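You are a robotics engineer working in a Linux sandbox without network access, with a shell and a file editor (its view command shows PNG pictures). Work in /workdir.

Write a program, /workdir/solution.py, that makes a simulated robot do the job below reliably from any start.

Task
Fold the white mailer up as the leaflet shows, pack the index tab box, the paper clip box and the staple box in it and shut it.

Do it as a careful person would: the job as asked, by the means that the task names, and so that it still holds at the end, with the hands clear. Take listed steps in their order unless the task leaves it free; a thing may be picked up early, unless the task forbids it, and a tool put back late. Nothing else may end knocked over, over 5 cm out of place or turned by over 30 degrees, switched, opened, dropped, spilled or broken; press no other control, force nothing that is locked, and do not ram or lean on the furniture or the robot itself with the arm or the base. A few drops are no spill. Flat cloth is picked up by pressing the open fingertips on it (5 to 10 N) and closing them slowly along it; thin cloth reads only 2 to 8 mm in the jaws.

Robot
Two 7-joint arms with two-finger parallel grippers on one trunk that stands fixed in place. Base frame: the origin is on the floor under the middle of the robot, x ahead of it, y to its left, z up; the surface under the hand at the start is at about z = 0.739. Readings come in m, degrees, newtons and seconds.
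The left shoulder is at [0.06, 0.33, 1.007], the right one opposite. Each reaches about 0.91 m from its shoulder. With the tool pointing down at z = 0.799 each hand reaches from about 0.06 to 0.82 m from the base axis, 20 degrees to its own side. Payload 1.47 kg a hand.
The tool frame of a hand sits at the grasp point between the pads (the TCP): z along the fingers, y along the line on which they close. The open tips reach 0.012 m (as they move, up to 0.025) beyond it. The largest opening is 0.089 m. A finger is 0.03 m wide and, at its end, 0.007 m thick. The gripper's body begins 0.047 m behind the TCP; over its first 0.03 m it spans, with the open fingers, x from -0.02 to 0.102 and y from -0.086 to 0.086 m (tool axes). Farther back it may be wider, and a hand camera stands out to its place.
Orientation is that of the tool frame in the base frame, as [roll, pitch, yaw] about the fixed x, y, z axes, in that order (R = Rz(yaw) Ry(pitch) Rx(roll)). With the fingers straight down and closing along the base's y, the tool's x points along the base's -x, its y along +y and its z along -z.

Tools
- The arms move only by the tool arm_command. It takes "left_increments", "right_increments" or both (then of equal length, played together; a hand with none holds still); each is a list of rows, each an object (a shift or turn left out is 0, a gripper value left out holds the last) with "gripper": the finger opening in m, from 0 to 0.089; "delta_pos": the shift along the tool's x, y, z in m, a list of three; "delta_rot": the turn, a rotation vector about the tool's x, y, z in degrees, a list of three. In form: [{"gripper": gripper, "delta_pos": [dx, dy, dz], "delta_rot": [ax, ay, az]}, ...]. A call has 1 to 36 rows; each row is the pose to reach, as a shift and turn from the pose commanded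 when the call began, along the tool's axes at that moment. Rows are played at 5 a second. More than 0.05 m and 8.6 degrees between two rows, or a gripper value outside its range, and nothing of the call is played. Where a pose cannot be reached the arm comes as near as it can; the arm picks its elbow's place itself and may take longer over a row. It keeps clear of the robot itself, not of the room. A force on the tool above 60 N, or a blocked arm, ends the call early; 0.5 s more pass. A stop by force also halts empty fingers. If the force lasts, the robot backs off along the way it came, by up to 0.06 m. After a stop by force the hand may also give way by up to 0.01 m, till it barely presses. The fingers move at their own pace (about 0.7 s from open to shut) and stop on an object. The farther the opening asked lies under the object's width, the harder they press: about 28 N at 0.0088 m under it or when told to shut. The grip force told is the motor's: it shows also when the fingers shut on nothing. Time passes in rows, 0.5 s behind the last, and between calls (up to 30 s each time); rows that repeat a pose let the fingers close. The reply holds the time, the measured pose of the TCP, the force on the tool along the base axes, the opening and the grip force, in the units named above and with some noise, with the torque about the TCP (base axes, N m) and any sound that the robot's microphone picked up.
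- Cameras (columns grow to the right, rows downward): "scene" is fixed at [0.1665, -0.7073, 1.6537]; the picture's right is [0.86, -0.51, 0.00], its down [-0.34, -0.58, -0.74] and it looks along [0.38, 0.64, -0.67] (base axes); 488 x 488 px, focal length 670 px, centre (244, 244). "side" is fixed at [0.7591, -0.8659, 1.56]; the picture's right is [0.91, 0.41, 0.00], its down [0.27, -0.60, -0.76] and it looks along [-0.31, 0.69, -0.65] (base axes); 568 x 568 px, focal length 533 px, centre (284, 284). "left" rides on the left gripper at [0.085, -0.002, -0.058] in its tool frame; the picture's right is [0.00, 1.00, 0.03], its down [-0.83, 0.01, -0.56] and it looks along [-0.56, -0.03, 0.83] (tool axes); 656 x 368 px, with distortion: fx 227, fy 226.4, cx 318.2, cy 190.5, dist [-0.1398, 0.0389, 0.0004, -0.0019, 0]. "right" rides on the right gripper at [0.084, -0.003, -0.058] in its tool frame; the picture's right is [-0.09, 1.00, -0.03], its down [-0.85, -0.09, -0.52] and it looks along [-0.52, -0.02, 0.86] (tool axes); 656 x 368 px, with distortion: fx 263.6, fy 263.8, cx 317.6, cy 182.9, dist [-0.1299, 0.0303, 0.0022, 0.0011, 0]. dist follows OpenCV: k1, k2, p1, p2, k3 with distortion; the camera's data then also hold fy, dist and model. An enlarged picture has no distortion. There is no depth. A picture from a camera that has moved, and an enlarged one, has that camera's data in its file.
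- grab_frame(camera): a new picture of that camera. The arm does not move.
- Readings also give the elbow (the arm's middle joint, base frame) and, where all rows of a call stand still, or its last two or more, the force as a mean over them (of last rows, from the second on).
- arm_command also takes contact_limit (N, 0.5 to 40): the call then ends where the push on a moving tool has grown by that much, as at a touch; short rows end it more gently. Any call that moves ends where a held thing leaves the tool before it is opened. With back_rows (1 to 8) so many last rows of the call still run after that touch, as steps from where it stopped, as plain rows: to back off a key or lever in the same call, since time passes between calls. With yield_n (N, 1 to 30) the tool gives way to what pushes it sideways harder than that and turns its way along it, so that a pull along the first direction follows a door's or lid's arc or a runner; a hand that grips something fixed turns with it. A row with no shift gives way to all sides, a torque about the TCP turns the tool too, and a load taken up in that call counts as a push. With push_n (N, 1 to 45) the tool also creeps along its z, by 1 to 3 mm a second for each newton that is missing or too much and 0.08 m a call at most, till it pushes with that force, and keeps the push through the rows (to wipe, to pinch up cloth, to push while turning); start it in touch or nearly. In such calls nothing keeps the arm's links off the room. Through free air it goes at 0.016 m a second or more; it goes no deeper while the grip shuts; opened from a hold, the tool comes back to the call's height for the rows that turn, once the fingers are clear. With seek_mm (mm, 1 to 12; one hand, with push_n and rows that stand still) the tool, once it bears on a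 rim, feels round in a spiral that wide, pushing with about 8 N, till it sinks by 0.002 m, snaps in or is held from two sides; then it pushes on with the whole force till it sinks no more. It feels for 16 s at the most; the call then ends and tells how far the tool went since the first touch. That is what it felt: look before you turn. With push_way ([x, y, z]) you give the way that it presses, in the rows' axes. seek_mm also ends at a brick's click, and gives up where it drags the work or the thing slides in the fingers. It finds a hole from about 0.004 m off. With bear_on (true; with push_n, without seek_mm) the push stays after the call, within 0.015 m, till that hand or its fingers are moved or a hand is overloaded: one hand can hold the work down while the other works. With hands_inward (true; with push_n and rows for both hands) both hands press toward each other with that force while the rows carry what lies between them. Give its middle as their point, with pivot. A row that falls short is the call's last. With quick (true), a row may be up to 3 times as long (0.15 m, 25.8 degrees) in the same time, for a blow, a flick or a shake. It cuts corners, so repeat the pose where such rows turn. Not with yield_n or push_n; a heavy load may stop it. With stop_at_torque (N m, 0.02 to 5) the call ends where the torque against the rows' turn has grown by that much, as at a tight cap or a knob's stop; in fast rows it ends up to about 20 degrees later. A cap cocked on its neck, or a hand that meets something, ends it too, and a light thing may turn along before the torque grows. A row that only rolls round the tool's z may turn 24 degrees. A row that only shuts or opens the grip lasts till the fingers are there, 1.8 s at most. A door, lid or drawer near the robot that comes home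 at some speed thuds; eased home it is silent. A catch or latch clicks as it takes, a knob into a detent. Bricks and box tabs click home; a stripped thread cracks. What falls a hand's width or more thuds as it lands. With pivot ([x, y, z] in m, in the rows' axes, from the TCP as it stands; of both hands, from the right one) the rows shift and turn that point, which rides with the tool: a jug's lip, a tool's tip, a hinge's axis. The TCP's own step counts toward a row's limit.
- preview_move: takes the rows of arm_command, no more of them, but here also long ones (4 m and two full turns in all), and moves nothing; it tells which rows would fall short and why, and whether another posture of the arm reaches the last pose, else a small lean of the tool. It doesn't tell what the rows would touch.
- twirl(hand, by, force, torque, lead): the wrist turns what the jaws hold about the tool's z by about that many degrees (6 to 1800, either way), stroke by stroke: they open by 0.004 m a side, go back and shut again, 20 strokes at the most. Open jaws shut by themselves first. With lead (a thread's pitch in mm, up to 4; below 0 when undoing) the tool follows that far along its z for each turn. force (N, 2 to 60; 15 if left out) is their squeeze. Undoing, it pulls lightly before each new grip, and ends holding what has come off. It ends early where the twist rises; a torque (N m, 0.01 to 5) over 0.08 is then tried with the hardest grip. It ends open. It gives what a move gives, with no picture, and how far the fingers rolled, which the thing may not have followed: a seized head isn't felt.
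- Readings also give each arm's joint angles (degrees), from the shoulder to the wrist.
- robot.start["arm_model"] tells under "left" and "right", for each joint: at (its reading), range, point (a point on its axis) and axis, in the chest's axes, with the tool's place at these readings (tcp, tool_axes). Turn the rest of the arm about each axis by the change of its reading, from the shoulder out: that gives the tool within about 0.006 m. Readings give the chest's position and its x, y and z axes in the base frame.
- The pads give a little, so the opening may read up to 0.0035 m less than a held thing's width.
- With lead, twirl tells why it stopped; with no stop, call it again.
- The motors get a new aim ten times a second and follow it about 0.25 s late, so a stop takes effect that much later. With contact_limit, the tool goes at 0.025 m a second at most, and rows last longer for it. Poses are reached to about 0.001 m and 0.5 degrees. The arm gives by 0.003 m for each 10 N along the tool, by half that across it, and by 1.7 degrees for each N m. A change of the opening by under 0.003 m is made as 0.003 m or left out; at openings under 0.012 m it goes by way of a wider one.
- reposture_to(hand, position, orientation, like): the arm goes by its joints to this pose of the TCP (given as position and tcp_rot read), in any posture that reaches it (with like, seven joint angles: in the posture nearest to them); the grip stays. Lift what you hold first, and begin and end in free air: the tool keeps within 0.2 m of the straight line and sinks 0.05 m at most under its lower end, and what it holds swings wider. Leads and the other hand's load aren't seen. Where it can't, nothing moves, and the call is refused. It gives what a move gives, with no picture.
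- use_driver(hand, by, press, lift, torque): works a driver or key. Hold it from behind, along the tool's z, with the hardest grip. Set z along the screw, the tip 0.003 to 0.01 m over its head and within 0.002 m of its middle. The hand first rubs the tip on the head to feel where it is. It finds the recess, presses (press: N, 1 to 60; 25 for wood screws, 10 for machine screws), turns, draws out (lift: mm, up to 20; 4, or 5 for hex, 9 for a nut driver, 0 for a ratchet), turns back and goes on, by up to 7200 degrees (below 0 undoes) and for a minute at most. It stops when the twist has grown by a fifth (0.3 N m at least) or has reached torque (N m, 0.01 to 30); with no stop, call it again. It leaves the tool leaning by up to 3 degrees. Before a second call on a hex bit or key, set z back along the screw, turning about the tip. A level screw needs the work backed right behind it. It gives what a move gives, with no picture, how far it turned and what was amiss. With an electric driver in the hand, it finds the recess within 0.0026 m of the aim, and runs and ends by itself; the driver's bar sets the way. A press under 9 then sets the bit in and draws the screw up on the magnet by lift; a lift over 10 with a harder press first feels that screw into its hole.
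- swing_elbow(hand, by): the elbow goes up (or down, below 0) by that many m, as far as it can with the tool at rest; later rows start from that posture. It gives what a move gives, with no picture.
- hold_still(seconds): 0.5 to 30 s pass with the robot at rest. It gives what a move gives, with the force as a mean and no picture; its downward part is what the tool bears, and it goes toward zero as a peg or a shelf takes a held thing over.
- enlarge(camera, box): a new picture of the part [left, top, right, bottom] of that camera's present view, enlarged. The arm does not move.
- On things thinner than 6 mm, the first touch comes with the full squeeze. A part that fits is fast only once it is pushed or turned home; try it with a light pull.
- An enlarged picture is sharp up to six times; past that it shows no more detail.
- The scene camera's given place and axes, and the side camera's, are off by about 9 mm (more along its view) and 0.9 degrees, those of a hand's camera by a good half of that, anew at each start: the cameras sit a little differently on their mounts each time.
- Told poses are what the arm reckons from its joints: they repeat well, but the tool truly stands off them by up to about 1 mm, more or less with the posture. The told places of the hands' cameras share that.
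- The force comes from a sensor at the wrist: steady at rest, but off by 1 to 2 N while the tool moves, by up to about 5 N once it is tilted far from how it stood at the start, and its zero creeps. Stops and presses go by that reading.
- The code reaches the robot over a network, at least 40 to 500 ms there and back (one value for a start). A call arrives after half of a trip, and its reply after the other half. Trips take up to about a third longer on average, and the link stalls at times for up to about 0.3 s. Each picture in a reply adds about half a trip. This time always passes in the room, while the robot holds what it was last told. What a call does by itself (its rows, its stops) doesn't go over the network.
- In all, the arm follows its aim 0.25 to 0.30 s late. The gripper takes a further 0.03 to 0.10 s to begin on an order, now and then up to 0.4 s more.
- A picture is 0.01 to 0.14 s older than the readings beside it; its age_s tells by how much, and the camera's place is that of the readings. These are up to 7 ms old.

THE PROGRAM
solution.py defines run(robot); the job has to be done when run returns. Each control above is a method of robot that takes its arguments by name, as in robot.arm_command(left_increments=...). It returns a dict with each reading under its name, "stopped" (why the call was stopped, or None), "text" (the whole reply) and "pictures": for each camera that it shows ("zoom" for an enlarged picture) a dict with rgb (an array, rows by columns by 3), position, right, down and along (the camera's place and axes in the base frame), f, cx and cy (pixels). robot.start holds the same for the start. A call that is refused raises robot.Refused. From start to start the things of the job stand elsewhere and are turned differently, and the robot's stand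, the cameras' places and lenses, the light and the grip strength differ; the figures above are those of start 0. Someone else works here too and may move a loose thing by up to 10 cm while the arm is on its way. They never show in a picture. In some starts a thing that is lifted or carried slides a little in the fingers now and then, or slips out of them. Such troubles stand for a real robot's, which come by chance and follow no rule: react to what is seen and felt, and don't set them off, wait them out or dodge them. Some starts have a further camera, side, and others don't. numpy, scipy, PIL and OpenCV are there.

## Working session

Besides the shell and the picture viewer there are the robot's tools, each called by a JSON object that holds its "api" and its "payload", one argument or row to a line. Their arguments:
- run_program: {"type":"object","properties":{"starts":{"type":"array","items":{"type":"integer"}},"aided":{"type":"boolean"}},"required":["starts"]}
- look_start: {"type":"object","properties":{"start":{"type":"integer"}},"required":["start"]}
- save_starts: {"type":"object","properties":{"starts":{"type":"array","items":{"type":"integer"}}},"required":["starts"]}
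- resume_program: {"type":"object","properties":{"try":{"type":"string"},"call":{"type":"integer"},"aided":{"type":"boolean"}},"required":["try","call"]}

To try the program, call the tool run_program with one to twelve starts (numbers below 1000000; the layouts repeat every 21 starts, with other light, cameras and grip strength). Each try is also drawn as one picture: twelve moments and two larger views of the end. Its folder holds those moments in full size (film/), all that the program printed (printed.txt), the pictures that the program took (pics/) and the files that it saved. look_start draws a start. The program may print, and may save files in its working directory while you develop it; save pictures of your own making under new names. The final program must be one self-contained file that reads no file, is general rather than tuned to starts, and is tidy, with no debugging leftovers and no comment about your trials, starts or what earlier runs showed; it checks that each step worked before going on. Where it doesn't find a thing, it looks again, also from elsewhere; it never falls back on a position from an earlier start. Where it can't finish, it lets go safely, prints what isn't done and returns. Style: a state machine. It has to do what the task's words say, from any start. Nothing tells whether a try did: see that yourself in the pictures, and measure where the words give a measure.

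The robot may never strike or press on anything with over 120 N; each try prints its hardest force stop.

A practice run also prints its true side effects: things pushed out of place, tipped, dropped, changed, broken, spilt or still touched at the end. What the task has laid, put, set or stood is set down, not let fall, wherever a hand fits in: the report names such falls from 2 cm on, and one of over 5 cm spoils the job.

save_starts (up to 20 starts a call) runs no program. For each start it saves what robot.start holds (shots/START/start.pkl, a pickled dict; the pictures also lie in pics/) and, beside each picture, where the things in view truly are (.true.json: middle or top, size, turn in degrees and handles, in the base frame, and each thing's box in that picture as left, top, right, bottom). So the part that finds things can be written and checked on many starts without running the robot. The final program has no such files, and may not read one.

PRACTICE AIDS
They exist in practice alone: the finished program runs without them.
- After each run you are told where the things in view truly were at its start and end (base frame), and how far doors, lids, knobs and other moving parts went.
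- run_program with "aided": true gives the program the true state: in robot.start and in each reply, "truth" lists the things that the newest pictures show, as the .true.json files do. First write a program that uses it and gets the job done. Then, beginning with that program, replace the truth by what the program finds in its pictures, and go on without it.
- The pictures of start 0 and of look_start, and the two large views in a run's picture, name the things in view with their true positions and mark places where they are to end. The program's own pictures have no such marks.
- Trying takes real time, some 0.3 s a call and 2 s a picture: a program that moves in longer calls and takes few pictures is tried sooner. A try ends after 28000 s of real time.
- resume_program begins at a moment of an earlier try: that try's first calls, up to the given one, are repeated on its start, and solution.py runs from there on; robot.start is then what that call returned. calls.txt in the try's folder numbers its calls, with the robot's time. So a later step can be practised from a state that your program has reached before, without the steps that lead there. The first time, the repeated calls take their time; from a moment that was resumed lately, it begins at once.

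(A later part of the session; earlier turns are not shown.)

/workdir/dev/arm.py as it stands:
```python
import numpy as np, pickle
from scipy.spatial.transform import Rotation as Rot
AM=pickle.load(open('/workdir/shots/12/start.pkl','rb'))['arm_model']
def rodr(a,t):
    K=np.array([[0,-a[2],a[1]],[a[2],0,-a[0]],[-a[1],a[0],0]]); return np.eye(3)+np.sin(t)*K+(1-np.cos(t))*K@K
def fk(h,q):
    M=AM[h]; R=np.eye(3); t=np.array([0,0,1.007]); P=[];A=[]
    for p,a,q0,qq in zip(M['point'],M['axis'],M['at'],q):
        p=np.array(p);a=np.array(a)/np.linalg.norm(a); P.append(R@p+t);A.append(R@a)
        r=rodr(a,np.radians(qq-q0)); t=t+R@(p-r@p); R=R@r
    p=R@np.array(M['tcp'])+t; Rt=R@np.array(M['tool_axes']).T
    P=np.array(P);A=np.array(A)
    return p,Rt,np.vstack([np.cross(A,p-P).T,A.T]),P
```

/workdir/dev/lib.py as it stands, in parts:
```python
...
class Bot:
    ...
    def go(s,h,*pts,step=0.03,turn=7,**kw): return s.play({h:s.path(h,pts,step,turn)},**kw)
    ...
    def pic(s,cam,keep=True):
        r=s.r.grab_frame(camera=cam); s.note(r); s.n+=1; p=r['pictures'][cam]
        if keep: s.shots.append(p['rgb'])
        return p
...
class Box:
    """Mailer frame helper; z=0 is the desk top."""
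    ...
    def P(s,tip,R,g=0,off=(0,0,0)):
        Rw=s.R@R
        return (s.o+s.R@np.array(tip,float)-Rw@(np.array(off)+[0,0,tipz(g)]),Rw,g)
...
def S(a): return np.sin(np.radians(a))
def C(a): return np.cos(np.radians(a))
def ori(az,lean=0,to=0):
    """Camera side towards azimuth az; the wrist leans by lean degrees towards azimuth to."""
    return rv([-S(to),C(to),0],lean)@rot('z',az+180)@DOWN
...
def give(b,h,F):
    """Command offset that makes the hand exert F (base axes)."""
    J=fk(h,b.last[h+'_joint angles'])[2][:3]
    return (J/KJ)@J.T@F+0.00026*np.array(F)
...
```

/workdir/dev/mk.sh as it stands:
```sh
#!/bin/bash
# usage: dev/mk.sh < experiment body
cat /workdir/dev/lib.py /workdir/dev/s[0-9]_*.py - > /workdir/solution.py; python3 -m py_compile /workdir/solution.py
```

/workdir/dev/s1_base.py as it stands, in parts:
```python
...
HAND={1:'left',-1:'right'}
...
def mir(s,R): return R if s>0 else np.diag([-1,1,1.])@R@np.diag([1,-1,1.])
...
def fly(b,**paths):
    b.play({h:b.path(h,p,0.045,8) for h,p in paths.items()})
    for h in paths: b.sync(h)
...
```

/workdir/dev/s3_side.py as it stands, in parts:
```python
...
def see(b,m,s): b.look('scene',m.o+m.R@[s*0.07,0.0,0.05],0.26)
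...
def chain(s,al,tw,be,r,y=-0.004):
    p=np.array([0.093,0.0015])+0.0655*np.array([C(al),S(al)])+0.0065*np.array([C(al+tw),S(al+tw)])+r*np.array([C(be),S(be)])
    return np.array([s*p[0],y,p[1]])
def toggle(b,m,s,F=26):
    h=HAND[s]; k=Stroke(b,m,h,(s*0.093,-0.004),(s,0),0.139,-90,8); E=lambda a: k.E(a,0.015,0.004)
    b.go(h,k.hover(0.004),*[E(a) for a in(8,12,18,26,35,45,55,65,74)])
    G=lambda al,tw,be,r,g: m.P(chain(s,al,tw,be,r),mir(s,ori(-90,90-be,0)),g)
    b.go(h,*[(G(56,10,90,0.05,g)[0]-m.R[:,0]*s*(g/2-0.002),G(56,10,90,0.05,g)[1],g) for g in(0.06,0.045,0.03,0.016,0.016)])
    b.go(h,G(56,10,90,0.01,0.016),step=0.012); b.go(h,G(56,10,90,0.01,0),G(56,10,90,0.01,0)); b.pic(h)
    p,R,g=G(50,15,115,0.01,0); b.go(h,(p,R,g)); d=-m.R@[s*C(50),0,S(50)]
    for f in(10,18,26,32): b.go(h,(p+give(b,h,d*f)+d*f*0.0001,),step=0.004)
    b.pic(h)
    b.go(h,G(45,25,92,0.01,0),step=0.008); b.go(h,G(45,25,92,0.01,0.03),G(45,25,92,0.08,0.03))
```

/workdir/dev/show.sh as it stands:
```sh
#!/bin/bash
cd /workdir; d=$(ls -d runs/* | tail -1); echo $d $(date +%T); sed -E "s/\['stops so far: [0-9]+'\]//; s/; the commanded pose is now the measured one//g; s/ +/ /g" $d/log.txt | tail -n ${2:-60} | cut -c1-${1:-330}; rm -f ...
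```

```bash
cd /workdir; dev/show.sh 220 60
```

```text
runs/035_start16 17:47:13
#2 t=136.1 L(96.1 -4.5 122.0) e(0.5 0.0 -0.3) F(0.2 1.2 -0.1) o60.4 | lbe=88 lfe=82 low=2 rbe=90 rfe=81 riw=37 row=50 rwt=12
#3 t=137.8 L(126.5 -4.6 111.7) e(0.6 0.1 0.0) F(0.8 1.1 0.1) o16.0 | low=0 riw=34 rwt=10
#4 t=139.3 L(132.9 -4.8 71.9) e(0.8 0.5 0.2) F(0.5 0.9 1.2) o16.0 | riw=84 row=17 rwt=14
#5 t=140.7 L(134.0 -5.0 72.3) e(1.0 1.4 1.0) F(0.8 3.2 1.9) o7.1 | riw=87 row=18
#7 t=142.4 L(135.9 -4.7 66.8) e(0.8 2.0 0.3) F(1.2 3.1 1.4) o3.6 | riw=94 row=14 rwt=11
#8 t=143.5 L(133.0 -4.5 62.0) e(2.6 4.0 0.2) F(3.2 5.0 1.8) o4.1 | riw=101 row=12
#9 t=144.6 L(130.0 -3.6 58.6) e(3.3 5.0 0.5) F(4.9 5.4 2.0) o4.8 | riw=105
#10 t=145.7 L(126.1 -2.3 55.4) e(3.6 5.1 1.0) F(5.3 5.5 2.1) o5.3 | riw=110
#11 t=146.8 L(123.8 -1.2 52.1) e(3.8 5.8 0.4) F(5.8 5.8 1.9) o5.6 | riw=115 row=10
#13 t=148.7 L(141.2 -2.7 62.9) e(-1.3 -0.1 -0.6) F(-3.3 2.5 1.0) o6.0 | riw=97 rwt=7
#14 t=151.6 L(138.6 -4.4 133.9) e(0.5 -0.3 0.0) F(0.2 0.3 -0.1) o29.9 | riw=62 rwt=3
 pic 2 
```

View /tmp/m.png

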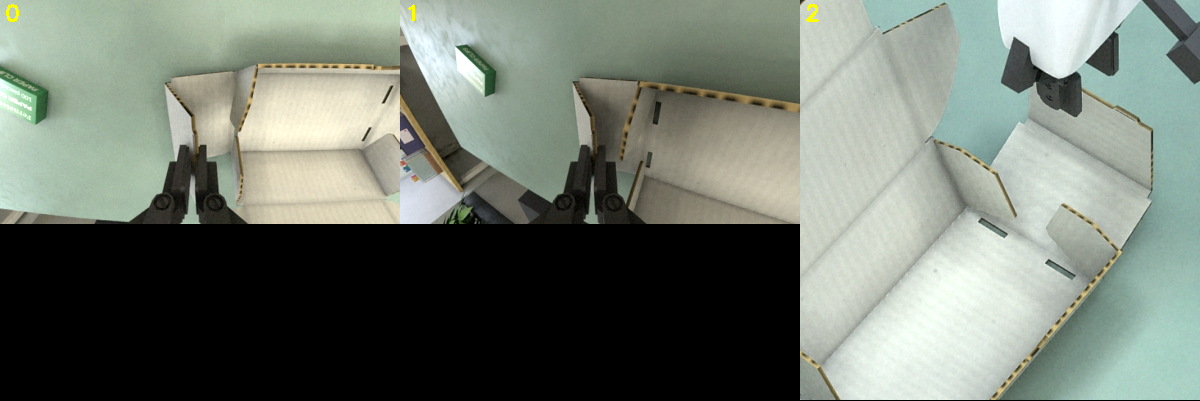

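```bash
cd /workdir; python3 - <<'EOF'
s=open('dev/s3_side.py').read()
i=s.index('def toggle')
s=s[:i]+'''def toggle(b,m,s,F=26):
    h=HAND[s]
    G=lambda al,tw,be,r,g: m.P(chain(s,al,tw,be,r),mir(s,ori(-90,90-be,0)),g)
    fly(b,**{h:[G(35,2,55,0.095,0.06),G(35,2,55,0.08,0.05)]})
    b.go(h,G(35,2,55,0.01,0.05),G(35,2,55,0.008,0.01),G(35,2,55,0.008,0),G(35,2,55,0.008,0),step=0.02); b.pic(h)
    p,R,g=G(50,15,112,0.008,0); b.go(h,G(42,10,80,0.008,0),(p,R,g)); d=-m.R@[s*C(50),0,S(50)]
    for f in(10,18,26,32): b.go(h,(p+give(b,h,d*f)+d*f*0.0001,),step=0.004)
    b.pic(h)
    b.go(h,G(45,25,92,0.008,0),step=0.008); b.go(h,G(45,25,92,0.008,0.03),G(45,25,92,0.08,0.03))
'''
open('dev/s3_side.py','w').write(s)
EOF
dev/mk.sh <<'EOF'
def ex(b):
    b.pic('scene',False); m=Box(b); b.g['left']=0.06
    toggle(b,m,1); see(b,m,1)
EOF
```

```text
(no output)
```

{"api": "resume_program", "payload": {
  "try": "034_start16",
  "call": 65,
  "aided": true
}}

```text
start 16: the program ran to its end; ended at 158 s after 14 calls; force stops 0; side effects: starter box left side is still touched; picture: runs/036_start16/film.png
truly, at the start (base frame, m): white mailer middle [0.547, 0.064, 0.747], turned 75.0 degrees; index tab box middle [0.861, -0.062, 0.754], turned -39.0 degrees; white mailer inside top [0.543, 0.065, 0.749], turned 75.0 degrees; paper clip box middle [0.587, 0.354, 0.754], turned 56.0 degrees; staple box middle [0.793, -0.363, 0.754], turned -168.0 degrees; white mailer right outer wall middle [0.58, 0.185, 0.747], turned to -0.0 degrees (shut 90.0, open 0.0); white mailer right wall top middle [0.59, 0.22, 0.747], turned to 0.0 degrees (shut 90.0, open 0.0); white mailer right back ear middle [0.495, 0.196, 0.747], turned to 0.0 degrees (shut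 90.0, open 0.0); white mailer right inner wall middle [0.599, 0.254, 0.747], turned to 0.0 degrees (shut 90.0, open 0.0); white mailer right front ear middle [0.659, 0.151, 0.747], turned to -0.0 degrees (shut 90.0, open 0.0); white mailer right lid wing middle [0.409, 0.211, 0.747], turned to 0.0 degrees (shut 90.0, open 0.0); white mailer back wall middle [0.463, 0.087, 0.747], turned to -0.0 degrees (shut 90.0, open 0.0); white mailer front wall middle [0.63, 0.041, 0.747], turned to 0.0 degrees (shut 90.0, open 0.0); white mailer left inner wall middle [0.495, -0.126, 0.747], turned to 0.0 degrees (shut 90.0, open 0.0); white mailer lid middle [0.381, 0.109, 0.747], turned to -0.0 degrees (shut 90.0, open 0.0); white mailer left wall top middle [0.504, -0.092, 0.747], turned to 0.0 degrees (shut 90.0, open 0.0)
truly, at the end (base frame, m): white mailer middle [0.537, 0.0, 0.747], turned 88.0 degrees; index tab box middle [0.861, -0.062, 0.754], turned -39.0 degrees; white mailer inside top [0.533, 0.0, 0.749], turned 88.0 degrees; paper clip box middle [0.587, 0.354, 0.754], turned 56.0 degrees; staple box middle [0.793, -0.363, 0.754], turned -168.0 degrees; white mailer left wall top middle [0.531, -0.162, 0.747], turned to 0.7 degrees (shut 90.0, open 0.0); white mailer left outer wall middle [0.533, -0.126, 0.747], turned to -0.1 degrees (shut 90.0, open 0.0); white mailer left inner wall middle [0.53, -0.197, 0.748], turned to -0.0 degrees (shut 90.0, open 0.0); white mailer left front ear middle [0.575, -0.095, 0.784], turned to 82.4 degrees (shut 90.0, open 0.0); white mailer right inner wall middle [0.542, 0.148, 0.826], turned to -2.4 degrees (shut 90.0, open 0.0); white mailer left back ear middle [0.49, -0.089, 0.785], turned to 88.5 degrees (shut 90.0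, open 0.0); white mailer right lid wing middle [0.448, 0.109, 0.858], turned to 1.4 degrees (shut 90.0, open 0.0); white mailer right wall top middle [0.542, 0.144, 0.791], turned to 49.1 degrees (shut 90.0, open 0.0); white mailer right front ear middle [0.581, 0.09, 0.784], turned to 84.9 degrees (shut 90.0, open 0.0); white mailer right back ear middle [0.496, 0.091, 0.785], turned to 89.5 degrees (shut 90.0, open 0.0); white mailer left lid wing middle [0.44, -0.103, 0.858], turned to 0.0 degrees (shut 90.0, open 0.0)
truly, parts that move: white mailer right outer wall turns from 90 (shut) to 0 (open) degrees: -0 at the start, -0 to 78.5 on the way, 42.9 at the end; white mailer right wall top turns from 90 (shut) to 0 (open) degrees: 0 at the start, 0 to 97.7 on the way, 49.1 at the end; white mailer right back ear turns from 90 (shut) to 0 (open) degrees: 0 at the start, 0 to 89.6 on the way, 89.5 at the end; white mailer right inner wall turns from 90 (shut) to 0 (open) degrees: 0 at the start, -28.5 to 46.6 on the way, -2.4 at the end; white mailer right front ear turns from 90 (shut) to 0 (open) degrees: -0 at the start, -0 to 84.9 on the way, 84.9 at the end; white mailer right lid wing turns from 90 (shut) to 0 (open) degrees: 0 at the start, 0 to 1.5 on the way, 1.4 at the end; white mailer back wall turns from 90 (shut) to 0 (open) degrees: -0 at the start, -0 to -0 on the way, -0 at the end; white mailer front wall turns from 90 (shut) to 0 (open) degrees: 0 at the start, 0 to 0 on the way, 0 at the end
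```

```bash
cd /workdir; dev/show.sh 220 60
```

```text
runs/036_start16 17:51:05
#2 t=143.2 L(198.2 -4.2 108.8) e(0.2 0.4 0.3) F(-0.1 0.5 0.0) o50.0 | lbe=88 lfe=82 rfe=85 riw=19 row=37 rwt=2
#3 t=146.5 L(156.9 -4.9 49.6) e(1.0 0.5 0.3) F(-0.8 4.1 3.6) o3.2 | rbe=90 row=36
#5 t=149.2 L(134.8 -4.2 65.4) e(0.2 -0.2 0.6) F(-2.5 1.4 1.1) o2.7 | riw=47 row=51 rwt=14
#6 t=150.3 L(134.7 -4.5 65.2) e(2.6 4.4 5.0) F(0.7 7.4 9.7) o3.2 | rwt=16
#7 t=151.4 L(134.7 -4.6 64.8) e(4.4 8.3 8.2) F(-2.6 12.9 16.6) o3.2 | rwt=18
#8 t=152.5 L(132.9 -4.6 62.1) e(6.0 10.3 9.2) F(1.1 14.8 17.0) o3.2 | riw=4 row=47 rwt=64
#9 t=153.6 L(130.7 -4.5 59.0) e(7.2 11.2 8.8) F(3.9 15.3 16.5) o3.2 | riw=-28 rwt=97
#11 t=155.7 L(140.6 -4.5 61.6) e(0.5 -0.7 -0.1) F(-0.2 -0.1 -0.3) o2.7 | riw=-3 row=43 rwt=52
#12 t=157.4 L(138.5 -4.6 133.8) e(0.6 -0.3 -0.1) F(0.1 0.1 -0.3) o29.9 | rwt=49
 pic 2 
```

View /tmp/m.png

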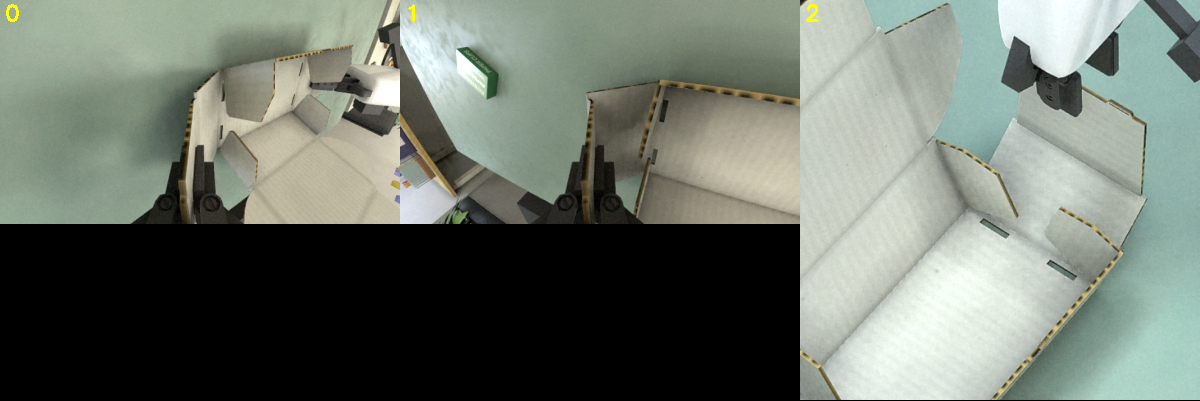

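```bash
cd /workdir && cat dev/lib.py
```

```text
import numpy as np, cv2, pickle, os, time
from scipy.spatial.transform import Rotation as Rot, Slerp
H=('left','right')
def rot(ax,d): return Rot.from_euler(ax,d,degrees=True).as_matrix()
def rv(v,d): v=np.array(v,float); return Rot.from_rotvec(v/np.linalg.norm(v)*np.radians(d)).as_matrix()
def unit(v): v=np.array(v,float); return v/np.linalg.norm(v)
def frame(z,x):
    z=unit(z); x=np.array(x,float); x=unit(x-z*(x@z)); return np.column_stack([x,np.cross(z,x),z])
DOWN=frame([0,0,-1],[-1,0,0])
def tipz(g):
    y=0.035465-(0.0889-g)/2
    return 0.012+np.sqrt(0.055**2-y*y)-0.042039
SH={'left':np.array([0.06,0.33,1.007]),'right':np.array([0.06,-0.33,1.007])}
def split(h,p,R):
    z=R[:,2]; ax=np.cross([0,0,-1],z); n=np.linalg.norm(ax); w=ax/max(n,1e-9)*np.arctan2(n,-z[2])
    x=Rot.from_rotvec(-w).apply(R[:,0]); d=p-0.2*z-SH[h]; a=np.degrees(np.arctan2(d[1],d[0]))
    az=(np.degrees(np.arctan2(x[1],x[0]))-a+180)%360-180+a
    return np.array([np.degrees(w[0]),np.degrees(w[1]),az])
def join(v): return Rot.from_rotvec([v[0],v[1],0],degrees=True).as_matrix()@rot('z',v[2]+180)@DOWN
def fmt(v): return ' '.join('%.1f'%x for x in v)
class Stop(Exception): pass
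class Bot:
    def __init__(s,robot):
        s.r=robot; s.last=robot.start; s.cmd={}; s.g={}
        for h in H: s.sync(h); s.g[h]=float(np.clip(s.last[h+'_opening'],0,0.089)); s.g[h]=0. if s.g[h]<0.004 else s.g[h]
        s.T={}; s.was={}; s.note(s.last); s.n=0; s.shots=[]; s.rec=[]; s.f=open('log.txt','w')
    def log(s,*a): print(*a,file=s.f,flush=True)
    def note(s,r):
        s.seen=[]
        for t in r.get('truth',[]): k=t['name'].replace('white mailer ',''); s.T[k]=t; s.seen.append(k)
    def meas(s,h): return np.array(s.last[h+'_position']),Rot.from_euler('xyz',s.last[h+'_tcp_rot'],degrees=True).as_matrix()
    def sync(s,h): s.cmd[h]=s.meas(h)
    def F(s,h): return np.array(s.last[h+'_ft_force'])
    def ang(s): return ' '.join('%s=%.0f'%(''.join(w[0] for w in k.split()),s.T[k]['now']) for k in sorted(s.seen) if abs(s.T[k].get('now',0)-s.was.get(k,0))>1.5 and not s.was.update({k:s.T[k]['now']}))
    def rows(s,h,path):
        p0,R0=s.cmd[h]
        return [dict(delta_pos=(R0.T@(p-p0)).tolist(),delta_rot=Rot.from_matrix(R0.T@R).as_rotvec(degrees=True).tolist(),gripper=float(g)) for p,R,g in path]
    def play(s,paths,**kw):
        n=max(len(p) for p in paths.values())
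        paths={h:p+[p[-1]]*(n-len(p)) for h,p in paths.items()}
        for i in range(0,n,36):
            r=s.r.arm_command(**{h+'_increments':s.rows(h,p[i:i+36]) for h,p in paths.items()},**kw)
            s.last=r; s.note(r); s.n+=1
            extra=[l for l in r['text'].split('\n') if not l.startswith(('left_','right_','chest','time','left joints','right joints','stops so far'))]
            extra=' '.join(extra)
            for u,v in(('the force on the tool changed by as much as was asked','TOUCH'),("; the commanded pose now lies on the row's line, as far along as the tool got",''),('hand out of reach, approached as far as the arm can','SHORT'),(' (1 is at the shoulder)','')): extra=extra.replace(u,v)
            msg=''
            for h,p in paths.items():
                q=p[i:i+36][-1]; s.cmd[h]=(q[0],q[1]); s.g[h]=q[2]
                m=s.meas(h); e=m[0]-q[0]; s.rec.append(dict(h=h,cmd=q,meas=m,F=r[h+'_ft_force'],M=r[h+'_wrist_torque'],q=r[h+'_joint angles'],kw=kw,n=s.n,stopped=r['stopped']))
                msg+=' %s(%s) e(%s) F(%s)'%(h[0].upper(),fmt(s.m.tip(h)*1000 if hasattr(s,'m') else m[0]*1000),fmt(e*1000),fmt(r[h+'_ft_force']))+(' o%.1f'%(r[h+'_opening']*1000) if r[h+'_opening']>0.0005 else '')
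                if r['stopped'] or 'push_n' in kw or 'yield_n' in kw or np.linalg.norm(e)>0.025: s.sync(h)
            s.log('#%d t=%.1f'%(s.n,r['time']),msg,extra,'|',s.ang())
            if r['stopped'] and 'contact_limit' not in kw: raise Stop()
            if r['stopped']: break
        return r
    def line(s,h,a,b,step=0.03,turn=7):
        A,B=split(h,a[0],a[1]),split(h,b[0],b[1])
        n=int(max(np.linalg.norm(b[0]-a[0])/step,np.linalg.norm(B-A)/turn))+1
        while True:
            out=[(a[0]+(b[0]-a[0])*t,join(A+(B-A)*t),b[2]) for t in np.arange(0,n+1)/n]
            if max(Rot.from_matrix(p[1].T@q[1]).magnitude() for p,q in zip(out,out[1:]))*57.3<8.3: return out[1:]
            n+=1
    def path(s,h,pts,step=0.03,turn=7):
        a=(*s.cmd[h],s.g[h]); out=[]
        for q in pts:
            q=tuple(q)+(None,)*(3-len(q))
            b=(a[0] if q[0] is None else np.array(q[0],float),a[1] if q[1] is None else q[1],a[2] if q[2] is None else q[2])
            out+=s.line(h,a,b,step,turn); a=b
        return out
    def go(s,h,*pts,step=0.03,turn=7,**kw): return s.play({h:s.path(h,pts,step,turn)},**kw)
    def go2(s,L,R,step=0.03,turn=7,**kw): return s.play({'left':s.path('left',L,step,turn),'right':s.path('right',R,step,turn)},**kw)
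    def pic(s,cam,keep=True):
        r=s.r.grab_frame(camera=cam); s.note(r); s.n+=1; p=r['pictures'][cam]
        if keep: s.shots.append(p['rgb'])
        return p
    def zoom(s,cam,box,keep=True):
        r=s.r.enlarge(camera=cam,box=[int(v) for v in box]); s.note(r); s.n+=1; p=r['pictures']['zoom']
        if keep: s.shots.append(p['rgb'])
        return p
    def look(s,cam,P,size=0.3):
        c=s.r.start['pictures'].get(cam) if cam in s.r.start.get('pictures',{}) else None
        if c is None:
            if not hasattr(s,'cams'): s.cams={}
            if cam not in s.cams: s.cams[cam]=s.pic(cam,False)
            c=s.cams[cam]
        d=np.array(P)-c['position']; z=d@c['along']; u=c['cx']+c['f']*(d@c['right'])/z; v=c['cy']+c['f']*(d@c['down'])/z; w=c['f']*size/2/z
        n=c['rgb'].shape[0]; u=np.clip(u,w,n-w); v=np.clip(v,w,n-w)
        p=s.zoom(cam,[u-w,v-w,u+w,v+w]); s.log('  pic',len(s.shots)-1,s.ang()); return p
    def sheet(s,name='sheet.png',w=400,cols=4):
        if not s.shots: return
        ims=[]
        for i,a in enumerate(s.shots):
            k=w/max(a.shape[:2]); b=np.zeros((max(int(x.shape[0]*w/max(x.shape[:2]))+1 for x in s.shots),w,3),np.uint8); a=cv2.resize(a,None,fx=k,fy=k,interpolation=cv2.INTER_AREA)[:w,:w]
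            a=(255*np.clip(a/np.percentile(a,99.5),0,1)**0.8).astype(np.uint8)
            b[:a.shape[0],:a.shape[1]]=a; cv2.putText(b,str(i),(5,20),0,0.7,(255,255,0),2); ims.append(b)
        cols=min(cols,len(ims))
        while len(ims)%cols: ims.append(ims[0]*0)
        cv2.imwrite(name,np.vstack([np.hstack(ims[i:i+cols]) for i in range(0,len(ims),cols)])[:,:,::-1])
class Box:
    """Mailer frame helper; z=0 is the desk top."""
    def __init__(s,b,z=None):
        s.b=b; b.m=s; t=b.T['white mailer']; s.o=np.array(t['centre'][:2]+[t['foot_top_z'][0] if z is None else z]); s.R=rot('z',t['yaw'])
    def P(s,tip,R,g=0,off=(0,0,0)):
        Rw=s.R@R
        return (s.o+s.R@np.array(tip,float)-Rw@(np.array(off)+[0,0,tipz(g)]),Rw,g)
    def tip(s,h,off=(0,0,0)):
        p,R=s.b.meas(h); return s.R.T@(p+R@(np.array(off)+[0,0,tipz(s.b.last[h+'_opening'])])-s.o)
    def way(s,h,d): return (s.b.cmd[h][1].T@s.R@unit(d)).tolist()
def S(a): return np.sin(np.radians(a))
def C(a): return np.cos(np.radians(a))
def ori(az,lean=0,to=0):
    """Camera side towards azimuth az; the wrist leans by lean degrees towards azimuth to."""
    return rv([-S(to),C(to),0],lean)@rot('z',az+180)@DOWN
def run(robot):
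    b=Bot(robot)
    try: ex(b)
    except Stop: b.look('scene',b.m.o,0.4); b.look('side',b.m.o,0.4)
    finally: b.sheet(); pickle.dump(b.rec,open('rec.pkl','wb'))
import sys; sys.path.insert(0,'/workdir/dev')
from arm import fk
KJ=np.array([1800,1500,900,900,1000,900,800.])
def give(b,h,F):
    """Command offset that makes the hand exert F (base axes)."""
    J=fk(h,b.last[h+'_joint angles'])[2][:3]
    return (J/KJ)@J.T@F+0.00026*np.array(F)
def hold(b,m,h,xy,R,g=0,N=20):
    b.go(h,m.P([*xy,0.025],R,g)); b.go(h,m.P([*xy,-0.01],R,g),contact_limit=3)
    p=b.cmd[h][0]; b.go(h,(p+give(b,h,[0,0,-N])-[0,0,0.001],),step=0.005)
```

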